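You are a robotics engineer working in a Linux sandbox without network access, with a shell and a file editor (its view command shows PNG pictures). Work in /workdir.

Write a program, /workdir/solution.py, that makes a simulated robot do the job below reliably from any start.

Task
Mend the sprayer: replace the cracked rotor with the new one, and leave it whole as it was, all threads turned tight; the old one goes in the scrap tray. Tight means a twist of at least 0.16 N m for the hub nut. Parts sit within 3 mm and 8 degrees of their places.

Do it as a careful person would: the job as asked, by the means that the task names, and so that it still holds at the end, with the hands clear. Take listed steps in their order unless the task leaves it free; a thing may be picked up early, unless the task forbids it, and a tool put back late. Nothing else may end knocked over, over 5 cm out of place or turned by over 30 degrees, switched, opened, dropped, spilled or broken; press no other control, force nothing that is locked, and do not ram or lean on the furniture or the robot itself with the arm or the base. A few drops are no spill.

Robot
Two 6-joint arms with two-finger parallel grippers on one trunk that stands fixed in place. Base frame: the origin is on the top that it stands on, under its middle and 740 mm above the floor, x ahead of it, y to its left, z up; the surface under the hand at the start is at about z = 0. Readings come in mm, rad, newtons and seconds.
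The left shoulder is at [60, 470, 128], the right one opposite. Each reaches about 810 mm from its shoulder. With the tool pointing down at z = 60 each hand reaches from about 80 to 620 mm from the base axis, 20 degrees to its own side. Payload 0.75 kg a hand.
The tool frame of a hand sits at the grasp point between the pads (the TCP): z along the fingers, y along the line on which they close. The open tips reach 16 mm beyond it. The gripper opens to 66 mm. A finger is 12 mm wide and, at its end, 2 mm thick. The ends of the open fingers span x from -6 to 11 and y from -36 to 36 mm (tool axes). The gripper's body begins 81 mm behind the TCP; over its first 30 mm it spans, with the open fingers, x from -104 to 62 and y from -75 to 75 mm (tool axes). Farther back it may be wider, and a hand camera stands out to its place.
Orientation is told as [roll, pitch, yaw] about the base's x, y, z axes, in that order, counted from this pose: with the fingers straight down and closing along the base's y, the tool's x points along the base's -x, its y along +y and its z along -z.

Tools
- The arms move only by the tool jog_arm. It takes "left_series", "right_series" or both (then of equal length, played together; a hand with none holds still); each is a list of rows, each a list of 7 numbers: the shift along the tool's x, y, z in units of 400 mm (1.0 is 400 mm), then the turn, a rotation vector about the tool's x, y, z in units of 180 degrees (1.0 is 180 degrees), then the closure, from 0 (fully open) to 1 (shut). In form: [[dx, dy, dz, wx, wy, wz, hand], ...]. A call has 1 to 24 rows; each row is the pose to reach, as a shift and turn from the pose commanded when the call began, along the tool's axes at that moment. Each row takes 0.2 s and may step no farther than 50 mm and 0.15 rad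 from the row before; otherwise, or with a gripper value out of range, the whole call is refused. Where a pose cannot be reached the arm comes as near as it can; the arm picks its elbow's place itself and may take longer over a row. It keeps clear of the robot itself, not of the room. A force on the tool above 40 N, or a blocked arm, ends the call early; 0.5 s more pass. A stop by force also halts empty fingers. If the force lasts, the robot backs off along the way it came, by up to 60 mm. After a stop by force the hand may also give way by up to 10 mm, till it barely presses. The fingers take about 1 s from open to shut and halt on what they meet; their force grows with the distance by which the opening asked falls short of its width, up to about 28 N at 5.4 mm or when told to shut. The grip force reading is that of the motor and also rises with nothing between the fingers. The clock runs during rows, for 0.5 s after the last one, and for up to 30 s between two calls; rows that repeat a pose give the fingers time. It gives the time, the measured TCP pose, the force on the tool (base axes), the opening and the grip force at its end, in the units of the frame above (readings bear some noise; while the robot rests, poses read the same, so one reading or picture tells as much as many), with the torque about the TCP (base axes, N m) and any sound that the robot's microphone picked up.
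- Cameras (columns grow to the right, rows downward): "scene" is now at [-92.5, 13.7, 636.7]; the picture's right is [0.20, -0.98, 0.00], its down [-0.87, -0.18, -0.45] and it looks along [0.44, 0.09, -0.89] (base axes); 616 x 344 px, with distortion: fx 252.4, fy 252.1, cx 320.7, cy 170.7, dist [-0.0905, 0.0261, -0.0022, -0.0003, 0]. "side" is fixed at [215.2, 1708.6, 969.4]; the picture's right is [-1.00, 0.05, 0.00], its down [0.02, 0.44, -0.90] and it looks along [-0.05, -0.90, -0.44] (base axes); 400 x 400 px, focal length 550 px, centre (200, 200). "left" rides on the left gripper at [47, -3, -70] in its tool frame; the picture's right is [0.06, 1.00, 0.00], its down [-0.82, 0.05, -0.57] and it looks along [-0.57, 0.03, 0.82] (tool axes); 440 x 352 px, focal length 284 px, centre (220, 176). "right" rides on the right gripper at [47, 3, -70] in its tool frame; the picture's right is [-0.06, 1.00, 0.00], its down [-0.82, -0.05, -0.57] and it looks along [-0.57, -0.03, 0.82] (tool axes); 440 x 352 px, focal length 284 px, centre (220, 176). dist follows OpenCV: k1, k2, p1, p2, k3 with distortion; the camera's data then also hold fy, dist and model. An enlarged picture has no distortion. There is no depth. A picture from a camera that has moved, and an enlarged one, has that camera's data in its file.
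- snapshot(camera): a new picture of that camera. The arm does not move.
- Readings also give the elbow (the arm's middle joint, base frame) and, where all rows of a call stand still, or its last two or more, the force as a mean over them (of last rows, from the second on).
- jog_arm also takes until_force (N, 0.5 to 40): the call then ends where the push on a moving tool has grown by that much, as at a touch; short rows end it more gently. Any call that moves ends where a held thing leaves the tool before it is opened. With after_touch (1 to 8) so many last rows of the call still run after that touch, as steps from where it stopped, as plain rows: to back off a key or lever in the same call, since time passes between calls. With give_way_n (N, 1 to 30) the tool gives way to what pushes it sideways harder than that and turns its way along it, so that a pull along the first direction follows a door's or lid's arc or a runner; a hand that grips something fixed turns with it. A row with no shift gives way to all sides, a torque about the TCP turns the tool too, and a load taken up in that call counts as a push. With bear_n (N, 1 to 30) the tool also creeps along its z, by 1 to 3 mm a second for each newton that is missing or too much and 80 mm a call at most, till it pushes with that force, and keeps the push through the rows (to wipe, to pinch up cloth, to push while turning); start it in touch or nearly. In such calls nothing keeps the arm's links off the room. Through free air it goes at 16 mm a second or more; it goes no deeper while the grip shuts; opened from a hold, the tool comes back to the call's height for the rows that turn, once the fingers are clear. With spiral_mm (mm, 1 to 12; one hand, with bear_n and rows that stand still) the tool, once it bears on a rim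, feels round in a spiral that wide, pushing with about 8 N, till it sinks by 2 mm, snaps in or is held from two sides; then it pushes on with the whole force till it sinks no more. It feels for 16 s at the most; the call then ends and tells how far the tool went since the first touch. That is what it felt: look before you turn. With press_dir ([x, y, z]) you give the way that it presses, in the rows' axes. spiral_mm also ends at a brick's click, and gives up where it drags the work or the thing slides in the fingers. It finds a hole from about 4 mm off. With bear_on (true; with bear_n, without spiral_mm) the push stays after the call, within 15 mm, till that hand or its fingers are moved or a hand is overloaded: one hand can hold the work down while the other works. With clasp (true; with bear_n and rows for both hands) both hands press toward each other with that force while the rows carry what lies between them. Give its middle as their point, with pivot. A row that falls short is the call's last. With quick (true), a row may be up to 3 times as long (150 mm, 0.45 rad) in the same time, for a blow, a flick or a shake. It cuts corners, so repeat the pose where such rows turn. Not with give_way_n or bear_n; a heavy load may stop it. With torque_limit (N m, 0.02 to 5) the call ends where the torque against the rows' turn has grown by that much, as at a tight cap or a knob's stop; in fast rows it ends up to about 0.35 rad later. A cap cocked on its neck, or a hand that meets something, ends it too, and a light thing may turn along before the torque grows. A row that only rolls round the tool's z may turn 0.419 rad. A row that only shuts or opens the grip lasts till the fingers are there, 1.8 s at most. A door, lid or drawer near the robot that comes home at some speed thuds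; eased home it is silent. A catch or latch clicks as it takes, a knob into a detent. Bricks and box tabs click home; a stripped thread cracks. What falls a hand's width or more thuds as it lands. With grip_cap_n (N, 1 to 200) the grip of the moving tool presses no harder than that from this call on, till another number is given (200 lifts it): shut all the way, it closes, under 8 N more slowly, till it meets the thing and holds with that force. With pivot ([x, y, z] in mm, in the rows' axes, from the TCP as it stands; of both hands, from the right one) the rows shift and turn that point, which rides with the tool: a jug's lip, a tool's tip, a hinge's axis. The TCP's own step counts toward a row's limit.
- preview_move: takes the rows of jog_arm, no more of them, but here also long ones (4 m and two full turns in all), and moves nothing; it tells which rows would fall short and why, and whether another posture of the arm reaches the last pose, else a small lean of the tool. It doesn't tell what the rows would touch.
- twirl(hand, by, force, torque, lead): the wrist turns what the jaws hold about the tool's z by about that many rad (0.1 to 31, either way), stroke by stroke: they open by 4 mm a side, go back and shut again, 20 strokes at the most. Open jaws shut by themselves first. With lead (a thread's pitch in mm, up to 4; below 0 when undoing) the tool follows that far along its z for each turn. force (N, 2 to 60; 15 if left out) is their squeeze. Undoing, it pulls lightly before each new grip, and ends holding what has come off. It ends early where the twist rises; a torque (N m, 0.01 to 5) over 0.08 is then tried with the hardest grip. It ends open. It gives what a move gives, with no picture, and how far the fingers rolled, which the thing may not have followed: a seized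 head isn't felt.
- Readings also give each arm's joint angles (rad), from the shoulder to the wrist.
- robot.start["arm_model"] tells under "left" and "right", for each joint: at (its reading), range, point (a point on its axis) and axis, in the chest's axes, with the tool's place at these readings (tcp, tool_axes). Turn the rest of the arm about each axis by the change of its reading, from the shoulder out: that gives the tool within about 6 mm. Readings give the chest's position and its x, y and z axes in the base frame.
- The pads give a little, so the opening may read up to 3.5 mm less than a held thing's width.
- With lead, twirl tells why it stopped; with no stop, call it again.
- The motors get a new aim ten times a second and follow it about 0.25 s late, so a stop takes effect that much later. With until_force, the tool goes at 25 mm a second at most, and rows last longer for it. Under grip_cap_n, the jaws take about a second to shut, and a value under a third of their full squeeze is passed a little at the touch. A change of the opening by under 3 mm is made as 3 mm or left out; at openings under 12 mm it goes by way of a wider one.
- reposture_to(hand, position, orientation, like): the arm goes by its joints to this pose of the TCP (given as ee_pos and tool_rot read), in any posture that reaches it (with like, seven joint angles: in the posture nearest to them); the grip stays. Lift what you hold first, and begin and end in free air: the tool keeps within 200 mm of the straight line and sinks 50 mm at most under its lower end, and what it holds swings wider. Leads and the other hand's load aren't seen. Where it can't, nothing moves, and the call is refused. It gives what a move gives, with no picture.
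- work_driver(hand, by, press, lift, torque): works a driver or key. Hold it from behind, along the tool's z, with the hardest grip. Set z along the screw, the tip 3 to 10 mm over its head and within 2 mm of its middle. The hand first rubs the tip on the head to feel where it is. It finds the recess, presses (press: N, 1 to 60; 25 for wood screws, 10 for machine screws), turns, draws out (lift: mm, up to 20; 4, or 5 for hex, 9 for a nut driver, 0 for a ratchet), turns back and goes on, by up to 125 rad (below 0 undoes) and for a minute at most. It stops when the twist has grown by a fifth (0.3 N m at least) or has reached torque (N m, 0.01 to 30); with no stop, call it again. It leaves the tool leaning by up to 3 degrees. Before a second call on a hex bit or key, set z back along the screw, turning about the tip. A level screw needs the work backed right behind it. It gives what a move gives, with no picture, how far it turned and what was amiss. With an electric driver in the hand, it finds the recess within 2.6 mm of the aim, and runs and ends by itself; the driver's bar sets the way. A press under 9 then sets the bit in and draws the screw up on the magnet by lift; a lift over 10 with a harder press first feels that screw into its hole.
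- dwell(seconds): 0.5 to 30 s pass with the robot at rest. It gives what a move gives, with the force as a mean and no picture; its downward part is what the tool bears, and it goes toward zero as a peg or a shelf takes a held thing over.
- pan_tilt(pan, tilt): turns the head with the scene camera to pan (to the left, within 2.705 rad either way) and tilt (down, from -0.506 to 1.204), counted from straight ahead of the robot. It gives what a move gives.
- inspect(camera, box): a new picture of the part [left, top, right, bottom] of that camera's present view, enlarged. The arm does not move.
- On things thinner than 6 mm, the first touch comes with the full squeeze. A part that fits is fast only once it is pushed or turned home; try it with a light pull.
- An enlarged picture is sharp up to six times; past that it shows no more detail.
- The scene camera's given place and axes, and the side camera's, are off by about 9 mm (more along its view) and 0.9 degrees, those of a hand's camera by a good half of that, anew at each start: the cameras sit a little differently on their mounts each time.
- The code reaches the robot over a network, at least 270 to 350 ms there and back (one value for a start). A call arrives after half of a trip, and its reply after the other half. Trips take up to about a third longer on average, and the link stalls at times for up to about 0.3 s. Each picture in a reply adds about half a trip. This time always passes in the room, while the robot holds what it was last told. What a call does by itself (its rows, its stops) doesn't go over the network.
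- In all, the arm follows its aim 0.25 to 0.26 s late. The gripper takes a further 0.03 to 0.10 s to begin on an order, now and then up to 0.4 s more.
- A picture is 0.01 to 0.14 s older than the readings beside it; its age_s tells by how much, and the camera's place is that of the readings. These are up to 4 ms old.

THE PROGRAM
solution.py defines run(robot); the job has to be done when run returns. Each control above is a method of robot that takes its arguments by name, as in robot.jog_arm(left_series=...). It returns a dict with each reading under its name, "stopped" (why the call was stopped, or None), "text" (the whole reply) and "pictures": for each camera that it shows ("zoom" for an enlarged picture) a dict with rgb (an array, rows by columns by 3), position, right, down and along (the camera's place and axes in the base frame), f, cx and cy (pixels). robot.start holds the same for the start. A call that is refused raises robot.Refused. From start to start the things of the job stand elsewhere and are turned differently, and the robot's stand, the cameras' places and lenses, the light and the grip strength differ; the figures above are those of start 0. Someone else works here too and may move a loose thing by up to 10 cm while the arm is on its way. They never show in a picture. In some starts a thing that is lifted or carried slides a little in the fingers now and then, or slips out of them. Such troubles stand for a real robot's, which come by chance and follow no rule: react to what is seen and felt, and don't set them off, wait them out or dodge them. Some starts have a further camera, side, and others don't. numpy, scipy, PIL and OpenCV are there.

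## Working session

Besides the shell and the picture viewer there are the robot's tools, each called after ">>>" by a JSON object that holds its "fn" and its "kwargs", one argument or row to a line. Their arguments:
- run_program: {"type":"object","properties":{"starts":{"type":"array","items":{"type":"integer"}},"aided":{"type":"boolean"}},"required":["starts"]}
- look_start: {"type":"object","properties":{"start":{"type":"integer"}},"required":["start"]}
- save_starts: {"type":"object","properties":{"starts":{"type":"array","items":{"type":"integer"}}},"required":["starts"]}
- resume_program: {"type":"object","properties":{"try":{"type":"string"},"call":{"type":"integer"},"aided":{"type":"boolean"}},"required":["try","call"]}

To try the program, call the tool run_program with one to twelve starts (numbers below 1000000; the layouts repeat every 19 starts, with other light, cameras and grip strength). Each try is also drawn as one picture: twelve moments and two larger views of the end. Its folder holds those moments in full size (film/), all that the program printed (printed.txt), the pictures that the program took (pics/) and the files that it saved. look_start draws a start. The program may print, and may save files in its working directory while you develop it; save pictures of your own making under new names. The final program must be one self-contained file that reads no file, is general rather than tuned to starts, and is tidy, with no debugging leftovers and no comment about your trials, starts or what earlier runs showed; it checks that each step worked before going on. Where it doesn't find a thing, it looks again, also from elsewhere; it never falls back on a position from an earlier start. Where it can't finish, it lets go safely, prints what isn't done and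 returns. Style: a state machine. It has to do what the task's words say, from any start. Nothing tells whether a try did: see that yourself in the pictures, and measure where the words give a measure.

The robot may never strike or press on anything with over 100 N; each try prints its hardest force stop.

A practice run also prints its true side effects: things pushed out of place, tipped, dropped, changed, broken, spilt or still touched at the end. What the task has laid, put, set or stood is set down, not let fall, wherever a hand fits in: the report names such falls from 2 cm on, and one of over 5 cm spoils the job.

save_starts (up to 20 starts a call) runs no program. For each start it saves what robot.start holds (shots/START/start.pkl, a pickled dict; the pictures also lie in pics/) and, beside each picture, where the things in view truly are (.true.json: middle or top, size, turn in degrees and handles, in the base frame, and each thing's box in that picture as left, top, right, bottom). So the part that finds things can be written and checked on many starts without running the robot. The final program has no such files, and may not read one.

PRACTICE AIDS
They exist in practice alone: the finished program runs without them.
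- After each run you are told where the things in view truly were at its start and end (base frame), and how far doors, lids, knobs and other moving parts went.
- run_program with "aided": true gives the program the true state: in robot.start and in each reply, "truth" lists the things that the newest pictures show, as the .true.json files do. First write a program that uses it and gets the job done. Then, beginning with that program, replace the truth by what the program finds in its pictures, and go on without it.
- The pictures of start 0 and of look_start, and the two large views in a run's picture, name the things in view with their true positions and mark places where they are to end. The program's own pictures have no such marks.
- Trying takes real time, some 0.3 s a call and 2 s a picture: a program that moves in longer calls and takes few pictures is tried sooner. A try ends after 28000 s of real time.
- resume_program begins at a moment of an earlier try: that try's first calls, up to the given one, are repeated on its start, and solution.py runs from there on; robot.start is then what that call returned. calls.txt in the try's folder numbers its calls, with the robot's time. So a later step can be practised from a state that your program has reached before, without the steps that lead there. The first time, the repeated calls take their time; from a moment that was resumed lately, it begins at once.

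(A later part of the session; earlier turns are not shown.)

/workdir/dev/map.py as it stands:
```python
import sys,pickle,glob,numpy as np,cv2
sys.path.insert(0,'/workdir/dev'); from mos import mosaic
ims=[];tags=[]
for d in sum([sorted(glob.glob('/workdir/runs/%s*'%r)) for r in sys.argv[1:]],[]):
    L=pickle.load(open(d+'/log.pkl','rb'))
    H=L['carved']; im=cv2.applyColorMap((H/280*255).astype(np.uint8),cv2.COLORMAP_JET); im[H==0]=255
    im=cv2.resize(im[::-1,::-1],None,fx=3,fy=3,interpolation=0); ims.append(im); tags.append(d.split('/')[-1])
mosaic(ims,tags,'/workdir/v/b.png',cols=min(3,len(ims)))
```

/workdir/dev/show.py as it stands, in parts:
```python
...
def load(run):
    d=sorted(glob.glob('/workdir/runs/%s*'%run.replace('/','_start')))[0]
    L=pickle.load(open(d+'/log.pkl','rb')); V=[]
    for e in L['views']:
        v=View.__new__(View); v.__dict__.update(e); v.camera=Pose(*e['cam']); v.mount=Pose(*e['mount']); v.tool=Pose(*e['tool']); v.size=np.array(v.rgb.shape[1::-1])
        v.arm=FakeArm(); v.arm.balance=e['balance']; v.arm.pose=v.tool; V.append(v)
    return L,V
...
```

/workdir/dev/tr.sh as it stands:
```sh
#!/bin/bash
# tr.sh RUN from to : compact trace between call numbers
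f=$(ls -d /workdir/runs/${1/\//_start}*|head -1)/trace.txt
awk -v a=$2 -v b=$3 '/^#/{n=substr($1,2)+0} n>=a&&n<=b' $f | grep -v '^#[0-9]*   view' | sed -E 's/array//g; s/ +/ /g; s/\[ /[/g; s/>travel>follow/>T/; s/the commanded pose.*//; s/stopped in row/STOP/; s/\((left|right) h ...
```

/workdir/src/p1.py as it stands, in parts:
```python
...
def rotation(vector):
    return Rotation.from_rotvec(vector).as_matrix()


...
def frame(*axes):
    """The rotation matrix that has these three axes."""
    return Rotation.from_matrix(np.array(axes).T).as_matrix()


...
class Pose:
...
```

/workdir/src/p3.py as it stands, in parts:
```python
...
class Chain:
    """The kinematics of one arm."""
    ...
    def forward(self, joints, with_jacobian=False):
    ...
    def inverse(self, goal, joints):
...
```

View /workdir/v/a.png

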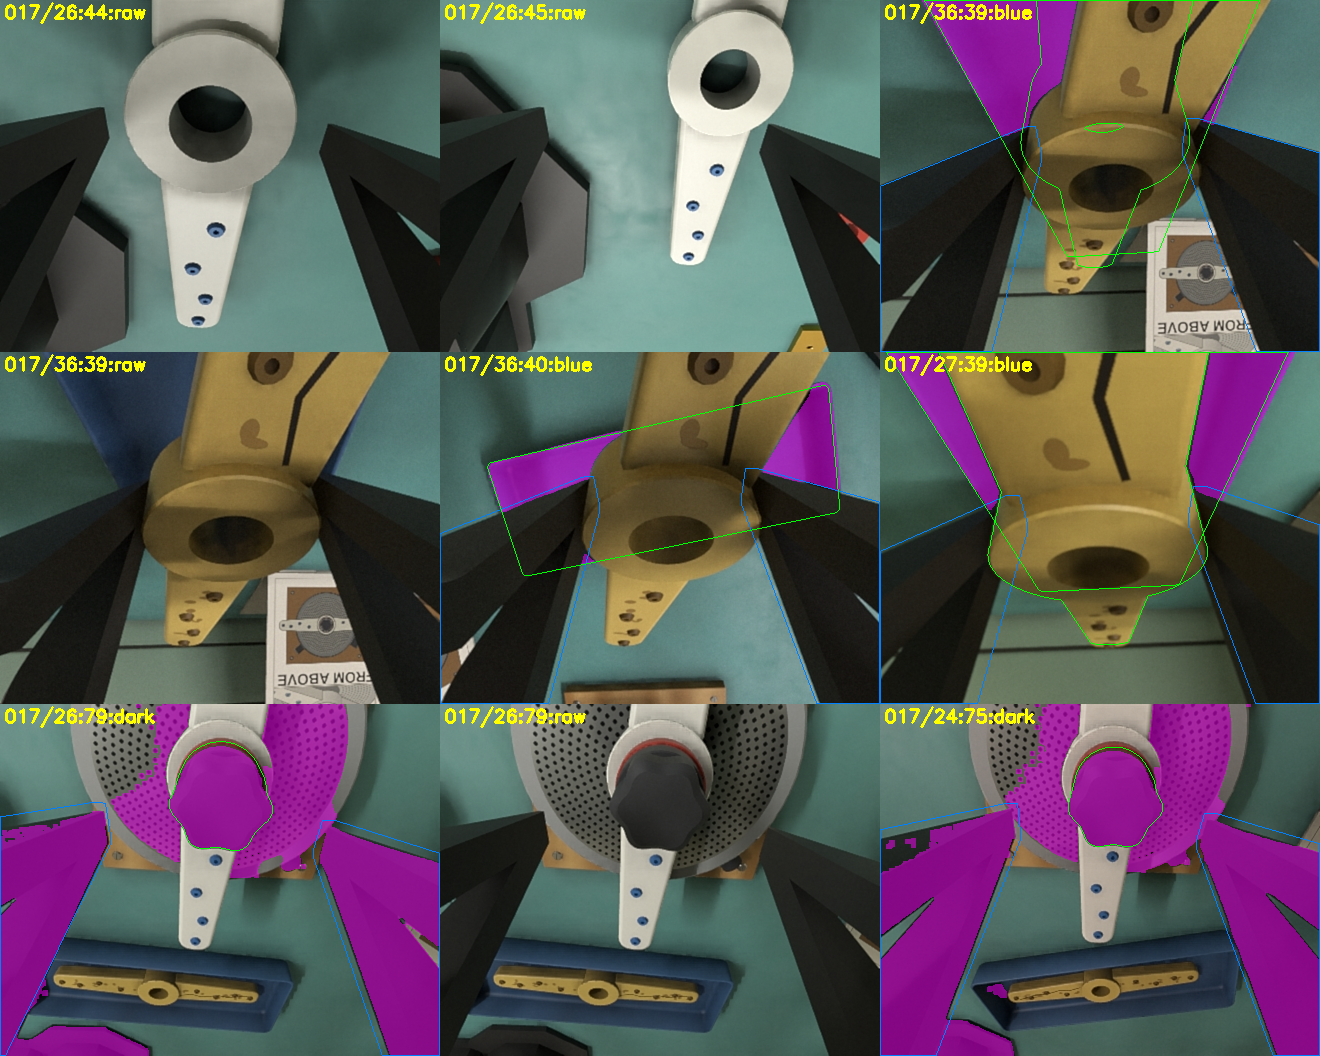

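```bash
cd /workdir && grep "^#188 " runs/017_start26/trace.txt | cut -c140-600; n=$(grep "scrap_old_rotor>take>close_on" runs/017_start36/trace.txt | head -1 | sed -E 's/#([0-9]+).*/\1/'); dev/tr.sh 017/36 $((n-2)) $((n+12)) | grep -v "disc v"; grep -E "fit v.*cracked.*hold" runs/017_start36/trace.txt | sed -E 's/array//g; s/ +/ /g; s/\[ /[/g' | cut -c1-190 | tail -12; grep -E "hold" runs/017_start36/trace.txt | grep -v cracked | sed -E 's/array//g; s/ +/ /g; s/\[ /[/g' | cut -c1-190
```

```text
8 q7 -2.20  ["left hand out of reach, approached as far as the arm can: row 2 (row 2: the arm would meet the robot's body; short by 4.0 mm and 0.0 rad)"]
#164 288s r scrap_old_rotor>settle>toward n1 | [395.2 54. 98.1] h90 t(-0.2 -23.2) f[-1.4 -2. 0.6] mz0.02 o66.1 q7 -0.69
#165 289s r scrap_old_rotor>settle>toward n1 | [395.3 54.1 96.4] h90 t(-0.1 -23.1) f[-3.7 -4.9 -1. ] mz-0.02 o66.1 q7 -0.69
#166 291s r scrap_old_rotor>close_on>grip n2 | [394.9 54.9 95.2] h90 t(0.0 -23.1) f[1.5 0.8 5.7] mz0.07 o51.0 q7 -0.68
#167 293s r scrap_old_rotor>lift>toward n4 | [393.6 53.5 108. ] h90 t(0.5 -22.6) f[-4.5 -5. -2.5] mz-0.01 o51.0 q7 -0.67
#168 294s r scrap_old_rotor>lift>toward n5 | [394.5 55.1 133. ] h91 t(-0.3 -23.2) f[-5.8 -8.2 -3. ] mz0.02 o51.0 q7 -0.65
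#169 296s r scrap_old_rotor>lift>toward n5 | [393.3 54.6 153.9] h91 t(-0.2 -23.5) f[-5.7 -7.7 -3.9] mz-0.02 o51.0 q7 -0.64
 fit v38 cracked rotor [393.4 55.7 133.7] h-90 t(0.5 0.5) edged 0.71 fill 0.94 spill 0.01 play 0.3 hold [7.2 -0.1 19.2] TRUE [398.0, 51.0, 145.0] y-89.0 t0
#171 301s r scrap_old_rotor>T n15 | [353.9 -304.6 151.5] h91 t(0.1 -23.8) f[3.8 1.4 -0.8] mz-0.04 o49.6 q7 -1.45 
#172 305s r scrap_old_rotor>T n12 | [351.9 -304.5 98.3] h9 t(1.3 -23.1) f[1. 0.3 1.5] mz-0.04 o49.6 q7 0.62 
 fit v39 cracked rotor [357. -310.5 79.8] h-179 t(-1.7 7.3) edged 0.19 fill 0.75 spill 0.42 play 0.8 hold [3.4 -7.2 18.5] TRUE [361.0, -306.0, 88.0] y173.0 t6
 fit v39 cracked rotor [368.9 -306.6 71.1] h177 t(-2.8 15.0) edged 0.22 fill 0.85 spill 0.46 play 0.4 hold [-4.5 -5.5 31.3] TRUE [361.0, -306.0, 88.0] y173.0 t6
 fit v39 cracked rotor [355.9 -305.1 65.5] h-176 t(-1.0 4.3) edged 0.18 fill 0.81 spill 0.64 play 0.3 hold [9.3 -2. 31.6] TRUE [361.0, -306.0, 88.0] y173.0 t6
 fit v39 scrap tray [356.6 -305.2 -1.2] h9 t(-0.0 -0.1) edged 0.37 fill 0.65 spill 0.05 play 2.8 TRUE [360.0, -307.0, 18.0] y10.0 t0
 fit v39 scrap tray [485.1 -284.2 -1.2] h9 t(-0.0 -0.0) edged 0.27 fill 0.58 spill 0.04 play 3.5 TRUE [360.0, -307.0, 18.0] y10.0 t0
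#174 312s r scrap_old_rotor>find>T n19 | [353.5 -305.8 234.6] h90 t(0.4 23.3) f[-4.1 -2.6 -3.4] mz0.02 o49.6 q7 -0.90 
 fit v40 scrap tray [356.7 -304. -0.7] h9 t(0.3 -0.1) edged 0.69 fill 0.79 spill 0.02 play 0.5 TRUE [360.0, -307.0, 18.0] y10.0 t0
#176 317s r scrap_old_rotor>T n19 | [358.2 -304.3 98.4] h10 t(-0.1 -22.3) f[3.2 1.9 -1.3] mz0.00 o49.6 q7 0.61 
 fit v41 cracked rotor [363.4 -310.3 79.8] h-178 t(-0.2 7.2) edged 0.18 fill 0.74 spill 0.42 play 1.0 hold [3.2 -6.8 18.8] TRUE [368.0, -306.0, 88.0] y174.0 t5
 fit v41 cracked rotor [364.1 -306.3 67. ] h-179 t(0.1 6.3) edged 0.14 fill 0.80 spill 0.64 play 0.9 hold [6.8 -3. 31.2] TRUE [368.0, -306.0, 88.0] y174.0 t5
 fit v41 cracked rotor [365.8 -303.8 62.3] h-176 t(0.2 4.4) edged 0.19 fill 0.82 spill 0.65 play 0.3 hold [6.6 -0.7 36.3] TRUE [368.0, -306.0, 88.0] y174.0 t5
 fit v41 scrap tray [359. -304.8 -1.5] h10 t(-0.0 -0.1) edged 0.52 fill 0.59 spill 0.12 play 2.6 TRUE [360.0, -307.0, 18.0] y10.0 t0
#178 324s r scrap_old_rotor>find>T n19 | [351.3 -304.6 240.2] h90 t(-0.4 22.5) f[-2.7 -3.5 -2.6] mz0.02 o49.6 q7 -0.89 
 fit v45 cracked rotor [363.2 -301.3 69.7] h-171 t(-0.2 -0.6) edged 0.17 fill 0.77 spill 0.61 play 0.8 hold [8.2 0.1 30.7] TRUE [369.0, -304.0, 90.0] y173.0 t5
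 fit v47 cracked rotor [360.9 -307.7 79.7] h-179 t(-0.2 8.3) edged 0.16 fill 0.77 spill 0.48 play 0.8 hold [8.2 -5.8 21.3] TRUE [369.0, -304.0, 92.0] y173.0 t5
 fit v47 cracked rotor [368.2 -304.9 70.2] h176 t(-0.6 11.5) edged 0.20 fill 0.84 spill 0.57 play 0.3 hold [4.8 -4.2 33. ] TRUE [369.0, -304.0, 92.0] y173.0 t5
 fit v47 cracked rotor [363.9 -303.2 69.2] h-176 t(0.4 3.6) edged 0.17 fill 0.81 spill 0.64 play 0.3 hold [8.8 -1.9 32.3] TRUE [369.0, -304.0, 92.0] y173.0 t5
 fit v49 cracked rotor [366.3 -309.5 83.4] h-179 t(-0.3 8.3) edged 0.17 fill 0.74 spill 0.41 play 0.8 hold [3.5 -7.2 19.1] TRUE [371.0, -305.0, 91.0] y173.0 t5
 fit v49 cracked rotor [376.9 -303.3 64.9] h174 t(-2.2 14.5) edged 0.29 fill 0.88 spill 0.59 play 0.4 hold [0.1 -2.8 40.6] TRUE [371.0, -305.0, 91.0] y173.0 t5
 fit v49 cracked rotor [365.8 -304.4 68.6] h-176 t(0.4 3.7) edged 0.17 fill 0.80 spill 0.64 play 0.3 hold [8.9 -2.1 33. ] TRUE [371.0, -305.0, 91.0] y173.0 t5
 fit v51 cracked rotor [367.5 -307.9 77.2] h-176 t(0.3 6.0) edged 0.18 fill 0.73 spill 0.41 play 0.5 hold [4.6 -6.3 24.7] TRUE [373.0, -304.0, 84.0] y175.0 t4
 fit v51 cracked rotor [368.2 -307.5 76.4] h-176 t(-0.0 6.8) edged 0.17 fill 0.73 spill 0.42 play 0.5 hold [4.2 -5.9 25.7] TRUE [373.0, -304.0, 84.0] y175.0 t4
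 fit v51 cracked rotor [368.5 -307.3 76.1] h-176 t(-0.1 7.5) edged 0.20 fill 0.73 spill 0.42 play 0.4 hold [4. -5.8 26. ] TRUE [373.0, -304.0, 84.0] y175.0 t4
 fit v53 cracked rotor [370.4 -300.8 70. ] h175 t(0.2 4.0) edged 0.95 fill 0.93 spill 0.00 play 0.3 hold [1.7 -0.6 33. ] TRUE [374.0, -303.0, 79.0] y175.0 t4
 fit v54 cracked rotor [361.1 -301.2 40.5] h-171 t(-0.7 1.5) edged 0.90 fill 0.93 spill 0.00 play 0.3 hold [1.3 0. 33.5] TRUE [365.0, -303.0, 50.0] y-170.0 t2
 fit v25 hub nut [394. 56.3 151.9] h127 t(0.1 0.2) edged 0.86 fill 0.98 spill 0.19 play 0.2 hold [-0.2 -1. 23.3] TRUE [398.0, 54.0, 166.0] y126.0 t1
 fit v26 hub nut [217.9 57.9 27.4] h116 t(-0.4 0.5) edged 1.00 fill 0.94 spill 0.00 play 0.2 hold [-0.3 -0.1 24.9] TRUE [222.0, 56.0, 41.0] y116.0 t1
 fit v31 thrust ring [394. 54.1 136.4] h-90 t(-0.0 0.8) edged 0.76 fill 0.94 spill 0.01 play 0.2 hold [3.8 0.2 20.4] TRUE [398.0, 52.0, 142.0] y-83.0 t0
 fit v32 thrust ring [269. 216.6 29. ] h-90 t(0.5 -0.9) edged 0.91 fill 0.87 spill 0.00 play 0.2 hold [3.3 -0. 21.2] TRUE [273.0, 216.0, 35.0] y-83.0 t1
 fit v59 new rotor [400.1 289.9 47.7] h160 t(0.4 1.2) edged 0.96 fill 0.97 spill 0.04 play 0.2 hold [2. 0.2 19.8] TRUE [403.0, 288.0, 59.0] y161.0 t1
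 fit v60 new rotor [395.1 55.7 148. ] h89 t(-1.5 0.2) edged 0.81 fill 0.94 spill 0.13 play 0.2 hold [2.4 0.3 19.3] TRUE [399.0, 53.0, 159.0] y89.0 t2
 fit v61 new rotor [392.8 51.9 131.7] h89 t(0.1 0.1) edged 0.85 fill 0.92 spill 0.11 play 0.2 hold [2.8 -0.2 19.9] TRUE [397.0, 49.0, 142.0] y90.0 t0
 fit v62 new rotor [394.1 54.4 112.3] h90 t(0.1 -0.5) edged 0.85 fill 0.92 spill 0.11 play 0.2 hold [2.9 0. 19. ] TRUE [399.0, 52.0, 123.0] y90.0 t1
 fit v63 new rotor [393.5 52.1 75.4] h90 t(-0.4 0.3) edged 0.85 fill 0.96 spill 0.21 play 0.3 hold [3.1 -0. 19.1] TRUE [398.0, 49.0, 86.0] y90.0 t1
 fit v68 thrust ring [272.5 221.3 51.7] h-90 t(0.4 -0.6) edged 0.94 fill 0.87 spill 0.00 play 0.2 hold [2.4 0.5 19.7] TRUE [276.0, 220.0, 58.0] y-83.0 t0
 fit v69 thrust ring [394.9 53.8 146.5] h-90 t(0.5 -0.5) edged 0.80 fill 0.91 spill 0.00 play 0.2 hold [2.2 0.5 19.1] TRUE [399.0, 52.0, 153.0] y-82.0 t1
 fit v70 thrust ring [393.2 53.8 129.2] h-90 t(0.0 0.9) edged 0.79 fill 0.91 spill 0.00 play 0.2 hold [2.9 -0.1 19.6] TRUE [397.0, 51.0, 135.0] y-83.0 t0
 fit v71 thrust ring [393.7 53.2 111. ] h-90 t(-0.1 1.1) edged 0.88 fill 0.93 spill 0.00 play 0.2 hold [3. 0. 19.2] TRUE [398.0, 51.0, 117.0] y-83.0 t1
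 fit v72 thrust ring [394.6 52.2 97.4] h-90 t(0.3 -0.4) edged 0.90 fill 0.92 spill 0.00 play 0.2 hold [3.1 0.3 19.2] TRUE [399.0, 50.0, 103.0] y-83.0 t2
 fit v77 hub nut [219.3 59.1 51.6] h-64 t(0.2 0.6) edged 0.95 fill 0.94 spill 0.00 play 0.2 hold [0. 0.1 22.6] TRUE [224.0, 58.0, 66.0] y116.0 t0
 fit v78 hub nut [393.6 49.8 147.9] h126 t(0.6 0.0) edged 0.85 fill 0.99 spill 0.12 play 0.2 hold [-0.3 -0.7 22.3] TRUE [398.0, 47.0, 162.0] y-54.0 t1
 fit v79 hub nut [393.5 53.5 127.1] h125 t(-0.0 0.1) edged 0.83 fill 0.99 spill 0.00 play 0.2 hold [-0.5 -0.4 22.8] TRUE [398.0, 51.0, 141.0] y-54.0 t0
 fit v80 hub nut [393.5 52.4 127.8] h126 t(0.0 0.4) edged 0.92 fill 0.99 spill 0.00 play 0.2 hold [-0.6 -0.5 22.8] TRUE [398.0, 50.0, 142.0] y-54.0 t0
 fit v81 hub nut [393.9 52.7 117.9] h128 t(0.0 0.5) edged 0.93 fill 0.99 spill 0.02 play 0.2 hold [-1.5 -0.4 22.6] TRUE [398.0, 50.0, 132.0] y-52.0 t0
```

```bash
cd /workdir && grep -l preview dev/*.py runs/*/solution.py | head; dev/tr.sh 017/28 255 277 | grep -v "disc v"; python3 dev/map.py 017_start28 017_start26 017_start36 017_start30
```

```text
runs/002_start0/solution.py
#255 420s l start_nut>approach>toward n8 until | [228.9 62.6 51.4] h-90 t(0.2 0.3) f[-0.1 0.2 1.2] mz-0.02 o65.9 q7 -0.38
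#256 421s l start_nut>settle>toward n1 | [228.8 63. 49.2] h-90 t(0.1 0.5) f[-1.1 2.7 -0.4] mz0.01 o65.9 q7 -0.38
#257 422s l start_nut>settle>toward n1 | [229. 61.2 48.5] h-90 t(0.1 0.1) f[-1.4 2.1 0.8] mz-0.02 o65.9 q7 -0.38
 fit v61 hub nut [229.3 60.4 -0.1] h111 t(0.0 -0.1) edged 0.96 fill 0.95 spill 0.00 play 0.2 TRUE [221.0, 62.0, 14.0] y111.0 t0
#259 424s l start_nut>approach>toward n4 until | [230.3 58.3 29.2] h-90 t(0.3 -0.4) f[-0.3 -1.8 1.7] mz0.00 o65.9 q7 -0.38
#260 425s l start_nut>settle>toward n1 | [230.6 59.8 24.5] h-90 t(-0.0 -0.2) f[-0.5 0. 1.8] mz-0.05 o65.9 q7 -0.39
#261 426s l start_nut>settle>toward n1 | [230.3 60.3 24.1] h-90 t(-0.1 -0.1) f[0. -2. 0.9] mz-0.01 o65.9 q7 -0.39
#262 428s l start_nut>settle>toward n1 | [229.9 61.9 23. ] h-90 t(-0.1 0.1) f[1.3 -1.7 1. ] mz-0.03 o65.9 q7 -0.39
#263 429s l start_nut>settle>toward n1 | [229. 62.1 22.8] h-90 t(-0.0 0.4) f[-1.1 2.1 0.2] mz-0.01 o65.9 q7 -0.39
#264 430s l start_nut>settle>toward n1 | [228.7 62.3 22.4] h-90 t(-0.1 0.5) f[-0.2 2.1 0.4] mz-0.04 o65.9 q7 -0.39
#265 431s l start_nut>settle>toward n1 | [229.2 60.5 22.5] h-90 t(0.1 -0.0) f[-1.9 1.8 1.3] mz0.00 o65.9 q7 -0.39
 fit v62 hub nut [229.2 60.6 0.1] h111 t(0.1 -0.0) edged 0.92 fill 0.95 spill 0.00 play 0.1 TRUE [221.0, 62.0, 14.0] y111.0 t0
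#267 432s l start_nut>settle>toward n1 | [229. 60.3 22.4] h-90 t(0.1 -0.1) f[-0.7 1.3 0.9] mz0.00 o65.9 q7 -0.39
#268 433s l start_nut>settle>toward n1 | [228.9 60.4 22.5] h-90 t(0.1 -0.0) f[-1.4 3.3 -0.8] mz-0.05 o65.9 q7 -0.39
#269 434s l start_nut>settle>toward n1 | [228.8 60.7 22.5] h-90 t(-0.0 0.1) f[-0.8 3.8 -1.8] mz-0.07 o65.9 q7 -0.39
#270 435s l start_nut>settle>toward n1 | [228.4 61.5 22.6] h-90 t(-0.1 0.4) f[-1.5 2.6 -0.6] mz0.00 o65.9 q7 -0.39
#271 437s l start_nut>close_on>grip n2 | [228.2 61.2 22.8] h-90 t(-0.3 0.3) f[-1.5 0.9 -0.4] mz0.01 o37.4 q7 -0.38
#272 439s l start_nut>lift>toward n5 | [227.6 61.4 34.5] h-90 t(-0.8 1.1) f[0.1 -1.4 -3.2] mz0.00 o37.4 q7 -0.39
#273 440s l start_nut>lift>toward n5 | [228.3 61.5 53.8] h-90 t(-0.3 0.6) f[0.6 -0.3 -3. ] mz0.02 o37.4 q7 -0.39
#274 442s l start_nut>lift>toward n5 | [228.7 60.4 73.6] h-90 t(-0.0 0.2) f[0.8 -0.3 -3.1] mz0.00 o37.4 q7 -0.38
 fit v63 hub nut [229. 59.3 51.4] h-69 t(0.3 0.2) edged 0.98 fill 0.97 spill 0.00 play 0.2 hold [-1.1 0.3 22.2] TRUE [220.0, 61.0, 66.0] y111.0 t0
#276 444s l let_go>release>grip n2 | [228.1 59.1 76.2] h-90 t(0.0 -0.2) f[1. -1.5 -2.2] mz0.01 o65.9 q7 -0.38 
#277 446s r let_go>release>grip n2 | [217.9 -341.5 330. ] h90 t(-1.5 16.7) f[0.6 0.8 -0.8] mz0.00 o65.9 q7 -0.69 
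disc [407.7 47.3 60.5] h-90 t(0.0 0.0) cpu 24.606418432
left [-0.5 0.1 0.3 2. -3.1 -0.3] [3.5 -5. 0.6] [-0.5 -0.1 0.3] [2. -26.7 -4.4 -0. ] [0.97, 1.0, 134.47]
right [-0.6 0.2 -0.3 -0.4 -1.3 -4.9] [-7.2 4.5 -2.5] [-0. -0. -0.2] [2.4 16.2 -0.2 0.1] [1.04, 1.0, 153.95]
```

View /workdir/v/b.png

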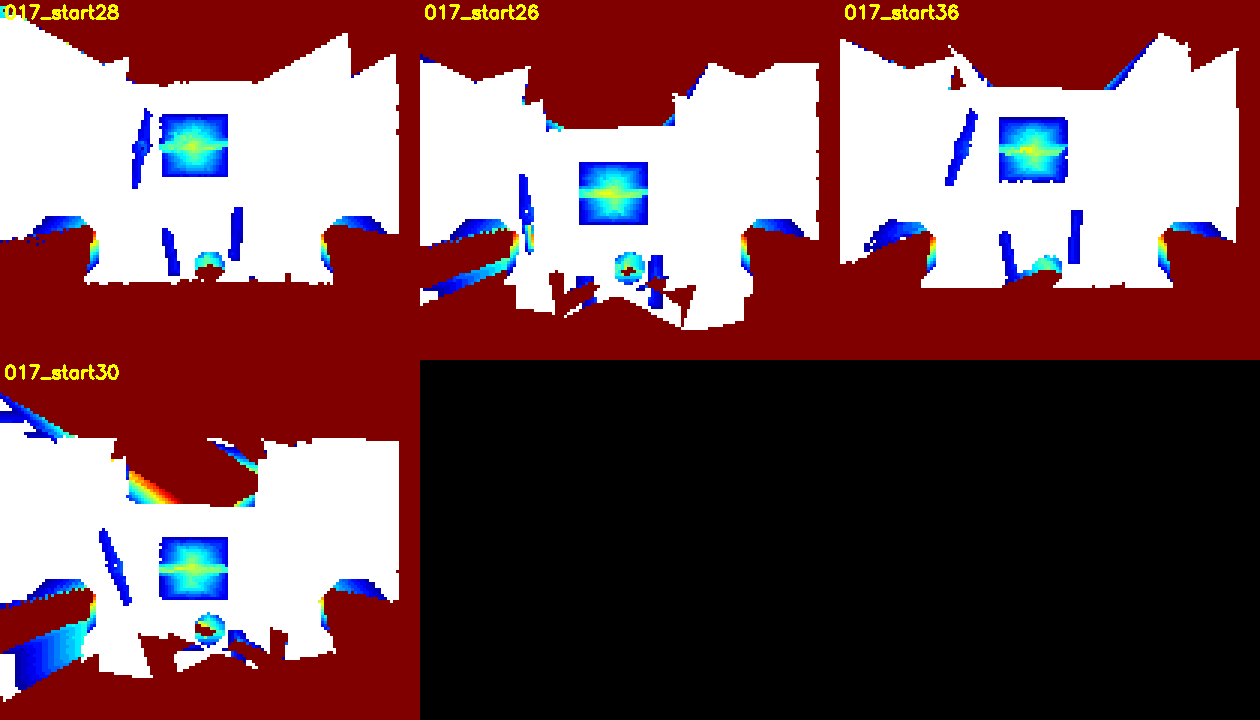

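```bash
cd /workdir && sed -n 168,174p runs/017_start36/calls.txt | cut -c1-300; grep -n "preview" -A3 runs/002_start0/solution.py | head -20; grep -i -A6 "preview\|would" runs/002_start0/printed.txt | head -30; python3 - <<'EOF'
import pickle,numpy as np
np.set_printoptions(suppress=True,precision=3,linewidth=200)
L=pickle.load(open('/workdir/runs/017_start36/log.pkl','rb'))
for m in L['moves']:
    if m['n'] in (169,171,172): print(m['n'],m['step'],m['q0'],m['q1'])
EOF
```

```text
168 294.5 s jog_arm
169 296.4 s jog_arm
170 296.8 s snapshot
171 301.4 s jog_arm
172 304.6 s jog_arm
173 305.0 s snapshot
174 311.7 s jog_arm
15:    r = robot.preview_move(right_series=[[0,1.0,0,0,0,0,0]])
16-    print(r['text'], list(r))
17-    r = robot.snapshot(camera='left')
18-    print(r['text'], list(r['pictures']), list(r))
right hand would fall short: row 1 (row 1: joint 5 at its end (1 is at the shoulder); short by 355.0 mm and 0.0 rad; no clear posture reaches the last pose from here) ['stopped', 'text', 'right hand would fall short', 'truth', 'pictures']
taken ['left'] ['stopped', 'text', 'taken', 'truth', 'pictures']
[{'name': 'new rotor', 'centre': [204.0, 319.0, 11.0], 'size': [260.0, 52.0, 22.0], 'yaw': 64.0, 'tilt': 0, 'foot_top_z': [0.0, 22.0]}, {'name': 'thrust ring', 'centre': [198.0, 50.0, 103.0], 'size': [42.0, 42.0, 11.0], 'yaw': -90.0, 'tilt': 0, 'foot_top_z': [97.0, 108.0]}, {'name': 'hub nut', 'centre': [198.0, 50.0, 123.0], 'size': [39.0, 39.0, 28.0], 'yaw': -90.0, 'tilt': 0, 'foot_top_z': [109.0, 137.0]}, {'name': 'cracked rotor', 'centre': [198.0, 50.0, 86.0], 'size': [260.0, 52.0, 22.0], 'yaw': -90.0, 'tilt': 0, 'foot_top_z': [75.0, 97.0]}, {'name': 'wash scrap tray', 'top': [185.0, -268.0, 4.0], 'size': [324.0, 114.0], 'yaw': -11.0}, {'name': 'leaflet', 'centre':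 [430.0, 59.0, 133.0], 'size': [420.0, 193.0, 265.0], 'yaw': -90.0, 'tilt': 0, 'foot_top_z': [0.0, 265.0]}, {'name': 'scrap tray', 'centre': [185.0, -268.0, 18.0], 'size': [330.0, 120.0, 35.0], 'yaw': -11.0, 'tilt': 0, 'foot_top_z': [0.0, 35.0]}]
169 (array([ -7.606,  -0.467, -18.497]), array([-0.004,  0.002,  0.007])) [ 0.942  0.812  0.682  0.206  1.306 -0.654] [ 0.942  0.819  0.602  0.204  1.375 -0.641]
171 (array([ 338.241,   37.318, -142.208]), array([-0.019,  0.027, -0.009])) [ 0.942  0.819  0.602  0.204  1.375 -0.641] [ 0.291 -0.117  2.03   0.4    1.133 -1.449]
172 (array([14.807,  1.003, 52.366]), array([ 0.528, -0.023,  1.285])) [ 0.291 -0.117  2.03   0.4    1.133 -1.449] [ 0.616 -0.185  2.295 -0.276  0.648  0.621]
```

```bash
cd /workdir && cat > solution.py <<'EOF'
import numpy as np
from scipy.spatial.transform import Rotation as Ro
def run(robot):
    step=np.array([338.241,37.318,-142.208]); w=np.array([-0.019,0.027,-0.009])
    for i in range(15):
        r=robot.jog_arm(right_series=[[*(step/15/400),*(w/15/np.pi),1.0]])
        s=robot.snapshot(camera='right')
        t=[x for x in s['truth'] if x['name']=='cracked rotor']
        print(i,r['right_ee_pos'],r['right_tool_rot'],r['right_opening'],r['right_ft_force'],t and (t[0]['centre'],t[0]['yaw'],t[0]['tilt']))
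    r=robot.preview_move(right_series=[[0,0,0.1,0,0,0,1]]); print(r['text'],list(r))
EOF
```

```text
(no output)
```

>>> {"fn": "resume_program", "kwargs": {
  "try": "017_start36",
  "call": 170,
  "aided": true
}}

```text
start 36: the program ran to its end; ended at 322 s after 31 calls; force stops 0; side effects: wash arm worn is still touched; picture: runs/018_start36/film.png
truly, at the start (base frame, mm): new rotor middle [403.0, 285.0, 11.0], turned 160.0 degrees; thrust ring middle [398.0, 50.0, 103.0], turned -90.0 degrees; hub nut middle [398.0, 50.0, 123.0], turned -90.0 degrees; cracked rotor middle [398.0, 50.0, 86.0], turned -90.0 degrees; wash scrap tray top [360.0, -307.0, 4.0], turned 10.0 degrees; long chime bar middle [108.0, -90.0, 3.0], turned -95.0 degrees; short chime bar middle [48.0, 130.0, 3.0], turned -79.0 degrees; scrap tray middle [360.0, -307.0, 18.0], turned 10.0 degrees
truly, at the end (base frame, mm): new rotor middle [403.0, 285.0, 11.0], turned 160.0 degrees; thrust ring middle [274.0, 219.0, 6.0], turned -83.0 degrees; hub nut middle [223.0, 57.0, 14.0], turned 116.0 degrees; cracked rotor middle [357.0, -306.0, 146.0], turned -96.0 degrees; wash scrap tray top [360.0, -307.0, 4.0], turned 10.0 degrees; scrap tray middle [360.0, -307.0, 18.0], turned 10.0 degrees; long chime bar middle [108.0, -90.0, 3.0], turned -95.0 degrees; short chime bar middle [48.0, 130.0, 3.0], turned -79.0 degrees
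0 [389.4, 45.3, 133.3] [-0.038, -0.396, 1.597] 51.3 [16.7, 25.4, -4.2] ([395.0, 32.0, 130.0], -96.0, 13)
1 [389.4, 10.7, 139.1] [-0.024, -0.378, 1.578] 50.8 [5.6, 6.9, -0.6] ([392.0, 6.0, 131.0], -96.0, 13)
2 [387.3, -14.0, 140.2] [-0.026, -0.379, 1.58] 50.8 [4.7, 6.1, 0.1] ([390.0, -18.0, 133.0], -96.0, 13)
3 [384.5, -37.4, 141.9] [-0.024, -0.382, 1.578] 50.8 [5.0, 4.1, 0.1] ([386.0, -42.0, 135.0], -96.0, 13)
4 [382.0, -63.0, 142.0] [-0.025, -0.375, 1.579] 50.8 [4.0, 5.2, -0.1] ([384.0, -67.0, 135.0], -96.0, 13)
5 [379.4, -87.0, 142.5] [-0.024, -0.377, 1.578] 50.8 [4.0, 5.2, -0.2] ([380.0, -90.0, 135.0], -96.0, 13)
6 [376.9, -111.9, 144.8] [-0.023, -0.375, 1.579] 50.8 [4.5, 3.3, 1.1] ([378.0, -115.0, 138.0], -96.0, 13)
7 [373.4, -135.5, 145.5] [-0.023, -0.377, 1.58] 50.8 [4.5, 3.2, -0.3] ([374.0, -138.0, 139.0], -96.0, 14)
8 [370.3, -161.1, 146.6] [-0.023, -0.379, 1.581] 50.8 [3.7, 3.2, -0.6] ([371.0, -163.0, 140.0], -96.0, 14)
9 [369.9, -186.2, 147.3] [-0.023, -0.379, 1.581] 50.8 [3.2, 2.3, -0.2] ([371.0, -188.0, 141.0], -96.0, 14)
10 [365.8, -209.6, 148.8] [-0.024, -0.38, 1.583] 50.8 [2.3, 1.8, -0.8] ([366.0, -211.0, 142.0], -96.0, 14)
11 [364.1, -234.6, 148.3] [-0.024, -0.38, 1.583] 50.8 [4.0, 2.7, -1.8] ([364.0, -235.0, 143.0], -96.0, 14)
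12 [362.2, -258.9, 150.5] [-0.021, -0.377, 1.583] 50.8 [4.6, 0.8, 0.2] ([363.0, -259.0, 144.0], -96.0, 14)
13 [358.8, -282.2, 151.5] [-0.021, -0.379, 1.583] 50.8 [4.0, 1.7, -0.4] ([360.0, -282.0, 146.0], -96.0, 14)
14 [356.8, -307.8, 151.8] [-0.018, -0.377, 1.585] 50.8 [4.7, 0.7, -0.7] ([358.0, -306.0, 146.0], -96.0, 15)
every row is in reach ['stopped', 'text', 'every row is in reach', 'truth', 'pictures']
```

```bash
cd /workdir && cat > dev/fric.py <<'EOF'
import sys,pickle,glob
exec(''.join(open('/workdir/src/p%d.py'%i).read() for i in (1,2,3)))
np.set_printoptions(suppress=True,linewidth=220,precision=2)
def series(run,side):
    L=pickle.load(open(run+'/log.pkl','rb')); ch=Chain(L['start'],side)
    out=[]; cmd=None; seg=0
    for m in L['moves']:
        if m['side']!=side: continue
        if cmd is None: cmd=ch.forward(m['q0']); qc=m['q0']
        cmd=cmd@Pose(m['step'][0],rotation(m['step'][1])); cmd=Pose(cmd.p,frame(*cmd.R.T))
        reset=bool(m['stopped']) or 'bear_n' in m['o']
        if reset: cmd=ch.forward(m['q1']); seg+=1
        qc=ch.inverse(cmd,m['q1'])
        if qc is None: cmd=ch.forward(m['q1']); seg+=1; continue
        tool,J=ch.forward(m['q1'],True); J=J.copy(); J[:3]*=0.2
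        tau=J.T@np.r_[m['f'],m['m']]
        out.append(dict(m,e=qc-m['q1'],dq=m['q1']-m['q0'],tau=tau,seg=seg,reset=reset,J=J,tool=tool))
    return ch,out
if __name__=='__main__':
    ch,S=series(sys.argv[1],sys.argv[2])
    for s in S[int(sys.argv[3]):int(sys.argv[4])]:
        print(s['n'],s['seg'],s['where'].split('>')[-1][:7].ljust(7),'dq',(s['dq']*1000).round().astype(int),'e',(s['e']*1000).round().astype(int),'tau',s['tau'].round(2))
EOF
python3 dev/fric.py runs/017_start36 right 0 60 | cut -c1-170
```

```text
1 0 grip    dq [0 0 0 0 3 0] e [ 0  0  0  0 -3  0] tau [ 0.09 -0.11  0.56  0.01  0.59  0.  ]
2 0 follow  dq [ -103  -344   379  -154   149 -1724] e [  5 -10   3  -7   3  -4] tau [ 0.19 -0.41 -1.46 -0.01 -0.76 -0.02]
4 0 follow  dq [ 396 -307  325   61   61  411] e [-3 -2  2  7 10 -1] tau [-0.03  0.05 -0.97 -0.11 -0.58  0.03]
6 0 follow  dq [-492  -63   64 -125  -56 -539] e [ 2  9 -6 -4  3  2] tau [ 0.1   0.02 -0.72  0.03 -0.18  0.01]
8 0 follow  dq [-339  301 -295  -56  -86 -342] e [  6   7 -15 -17   4  -4] tau [-0.38  0.25  1.21  0.05  0.8   0.02]
20 0 follow  dq [ 489  155 -227  309 -148  588] e [  1  15 -21   4   1   2] tau [0.4  0.39 1.37 0.12 1.02 0.02]
23 0 follow  dq [-353  443 -691   35  274 -310] e [   1   49 -101    2   48   -1] tau [0.45 0.46 0.95 0.09 1.02 0.02]
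24 0 follow  dq [ -26 -260  845   63 -654  -95] e [ -4 -16   0  -2  -1  -6] tau [ 0.29  0.17 -1.45  0.15 -1.24 -0.01]
25 0 follow  dq [ 236  368 -635  -30  212  262] e [-1  5 -6 -5  0  3] tau [-0.28  1.1   1.89 -0.13  1.61  0.03]
27 0 follow  dq [  47   79   43  157 -361   35] e [  3  -5  24   3 -21   3] tau [-0.22 -0.74 -0.09 -0.06  0.37  0.01]
29 0 follow  dq [  0  10 -43   5  35  16] e [ 3  1 -7 -6 -1  4] tau [ 0.1  -0.35  0.13  0.07  0.41  0.02]
30 0 follow  dq [-621 -757 1183  203 -143 -759] e [  0 -12  -1  -7   8   0] tau [-0.88 -0.24 -1.58 -0.05 -1.09  0.  ]
31 0 follow  dq [ 345  276 -881 -770  874  370] e [ 12   5  -3 -14   1   2] tau [-0.48  0.28  1.35  0.04  0.95 -0.02]
32 0 follow  dq [ 238 -609  719   56  -61  277] e [14  2 -2 -6 12  8] tau [-0.06  0.01 -1.07 -0.34 -0.71  0.02]
146 0 follow  dq [-178  396 -117 -110 -228 -148] e [ -2  11 -19 -12   4  -8] tau [-0.38  0.09  1.26  0.11  0.88 -0.01]
148 0 grip    dq [ 0  3 -4  0  0  0] e [ -2   8 -15 -12   4  -8] tau [-0.43  0.03  0.99  0.03  0.66  0.  ]
149 0 follow  dq [ 240  753 -923  536 -403  282] e [ -1  12 -21   7   2  -4] tau [ 0.12  1.37  2.14 -0.17  1.81 -0.02]
151 0 toward  dq [  -1    7   87   28 -103  -29] e [ -4 -12  26   8 -18 -13] tau [-0.18 -1.33 -1.44  0.02 -0.85 -0.03]
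152 0 toward  dq [ -2  -4  58   7 -28 -18] e [ -4 -25  -1   1   0  -1] tau [-0.37  0.08 -1.27  0.02 -1.47  0.  ]
153 0 toward  dq [  0 -23  10   0  -4   2] e [ -2 -20  -8  -6   3   1] tau [-0.4   0.46 -1.35 -0.02 -1.68 -0.  ]
155 0 toward  dq [ -2   0  26   0 -45 -14] e [ -2 -14  23  -3 -18  -4] tau [-0.13 -1.37 -1.6   0.08 -0.95 -0.02]
156 0 toward  dq [  0   0  41   0 -28  -9] e [ -2 -10  10  -1 -10   0] tau [ 0.21 -1.62 -2.06  0.2  -1.25 -0.03]
157 0 toward  dq [ 0  0  8  0 -9  0] e [ 0 -8  4  0 -1  1] tau [-0.13 -1.03 -1.76  0.05 -1.22 -0.  ]
158 0 toward  dq [ 0  0  4  0 -2  0] e [ 3 -5 -5  0  6  2] tau [-0.02 -0.13 -0.6  -0.01 -0.58 -0.06]
159 0 toward  dq [0 0 0 1 6 4] e [  5  -5 -10  -1   6  -1] tau [-0.39  0.76  0.71 -0.2   0.29 -0.02]
160 0 toward  dq [  0   0 -14   0  12  -2] e [ 6 -3 -4  0 -2  0] tau [ 0.07  1.05  1.68 -0.18  1.14 -0.03]
161 0 toward  dq [ 0  0 -2  0  2  0] e [  7   0   0  -1 -10   1] tau [ 0.26  1.48  1.73 -0.13  1.06 -0.02]
163 0 toward  dq [ 4  2 -2  0 -2  0] e [  4   1   3  -1 -13   2] tau [ 0.48  0.86  1.9  -0.01  1.57 -0.  ]
164 0 toward  dq [ 0  2  0  0 -7  0] e [ 3  3  2 -3 -8  3] tau [ 0.09 -0.18  0.38 -0.05  0.54 -0.02]
165 0 toward  dq [0 3 0 0 0 0] e [ 3  1  4 -4 -7  6] tau [ 0.29  0.78  1.53 -0.04  1.16  0.  ]
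166 0 grip    dq [ 0  4 -1  0  0  4] e [ 3 -3  5 -4 -7  2] tau [-0.45 -3.33 -2.11  0.04 -0.37 -0.03]
167 0 toward  dq [  0  -2 -42  -3  52  15] e [  5  -6 -11  -6   3   2] tau [ 0.69  1.6   2.05  0.04  1.32 -0.01]
168 0 toward  dq [  1   4 -88  -7  67  13] e [  5  -8  10  -3 -10  -1] tau [ 0.34  1.74  2.61 -0.16  1.99 -0.06]
169 0 toward  dq [  0   7 -80  -2  69  13] e [  4   4 -15  -3   7   9] tau [ 0.41  2.1   2.63 -0.06  1.94  0.  ]
171 0 follow  dq [-651 -936 1428  196 -242 -808] e [  9 -13   2 -12   2  14] tau [-0.24  0.23 -1.02  0.06 -0.9  -0.01]
172 0 follow  dq [ 325  -68  265 -676 -485 2070] e [  8  10   0 -23   5  12] tau [-0.12 -0.43 -0.73 -0.04 -0.17  0.04]
174 0 follow  dq [   86   260  -775   -78  1139 -1518] e [ 10   9 -16 -15  11  -3] tau [-0.08  0.51  1.65  0.41  0.67  0.01]
176 0 follow  dq [  -89  -232   742    70 -1112  1503] e [ 10  -9   3 -26   1  20] tau [ 0.03  0.41 -0.74 -0.04 -0.51 -0.  ]
178 0 follow  dq [   94   218  -747   -67  1114 -1496] e [  9   9 -16 -17   9  -1] tau [-0.57  0.26  1.34  0.08  0.6   0.01]
180 0 follow  dq [  -96  -218   735    67 -1105  1494] e [ 10  -9   3 -29   1  23] tau [-0.06  0.37 -0.9  -0.02 -0.56  0.05]
182 0 follow  dq [   98   225  -742   -76  1108 -1494] e [  6   9 -16 -11   8  -3] tau [-0.13  0.67  1.35  0.32  0.38  0.02]
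184 0 follow  dq [  -95  -223   740    86 -1104  1499] e [  6  -9   1 -27  -1  14] tau [-0.04  0.44 -0.8  -0.03 -0.56  0.04]
186 0 follow  dq [   91   227  -747   -86  1103 -1508] e [ 10   5 -12 -15   7   3] tau [-0.28  0.6   1.4   0.28  0.45 -0.02]
189 0 follow  dq [  -84  -231   749    65 -1102  1529] e [  2  -9   4 -16  -2   2] tau [ 0.17 -0.1  -1.3  -0.02 -0.67  0.02]
191 0 follow  dq [   81   229  -744   -59  1100 -1534] e [  8   8 -15 -17   7   1] tau [-0.49  0.56  1.79  0.19  0.7  -0.01]
193 0 follow  dq [  -88  -227   742    61 -1105  1524] e [  7  -7   1 -20   2  10] tau [-0.1   0.37 -0.83 -0.07 -0.52  0.03]
195 0 follow  dq [   89   229  -747   -58  1108 -1515] e [ 10  10 -16 -17   7  -3] tau [ 0.12  0.56  1.47  0.43  0.57 -0.02]
197 0 follow  dq [  -92  -222   742    70 -1103  1501] e [ 11 -10   4 -30  -1  20] tau [ 0.12  0.67 -0.8  -0.02 -0.63  0.01]
199 0 follow  dq [   99   218  -735   -82  1100 -1496] e [  8   9 -16 -12   7  -2] tau [-0.22  0.37  1.32  0.21  0.55 -0.03]
201 0 follow  dq [  -94  -223   742    82 -1103  1497] e [  6 -10   1 -22  -3  17] tau [ 0.1   0.05 -1.18  0.03 -0.63  0.08]
203 0 toward  dq [ -87   31   70  229 -112 -487] e [-4 12  0 -6 -3 -6] tau [ 0.38 -0.16 -0.26  0.05 -0.03 -0.04]
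205 0 toward  dq [ -7  72  31   1 -75 -12] e [ -5   9   1 -14   1   4] tau [-0.21 -0.39 -0.35 -0.07  0.03 -0.01]
206 0 toward  dq [  0  14  12  -5 -28   4] e [ -2  11   1 -16   3  15] tau [-0.21 -1.17 -0.57 -0.1  -0.14 -0.  ]
207 1 press   dq [ 0  0 -2 -2  5  1] e [0 0 0 0 0 0] tau [-0.08 -0.94 -0.82 -0.1  -0.37 -0.04]
208 1 grip    dq [0 0 0 2 0 0] e [ 0  0  0 -2  0  0] tau [-0.1  -0.44 -0.63 -0.09 -0.22 -0.04]
209 1 set_dow dq [   2 -130  -89   12  245   -3] e [  4 -20 -13   1   7 -11] tau [ 0.16  0.9   1.    0.03  0.16 -0.05]
211 1 follow  dq [ 366 -169 -649 -220 1332 -876] e [ 11  -9 -13  -8   4  -3] tau [ 0.    0.52  0.67  0.16 -0.18 -0.04]
```

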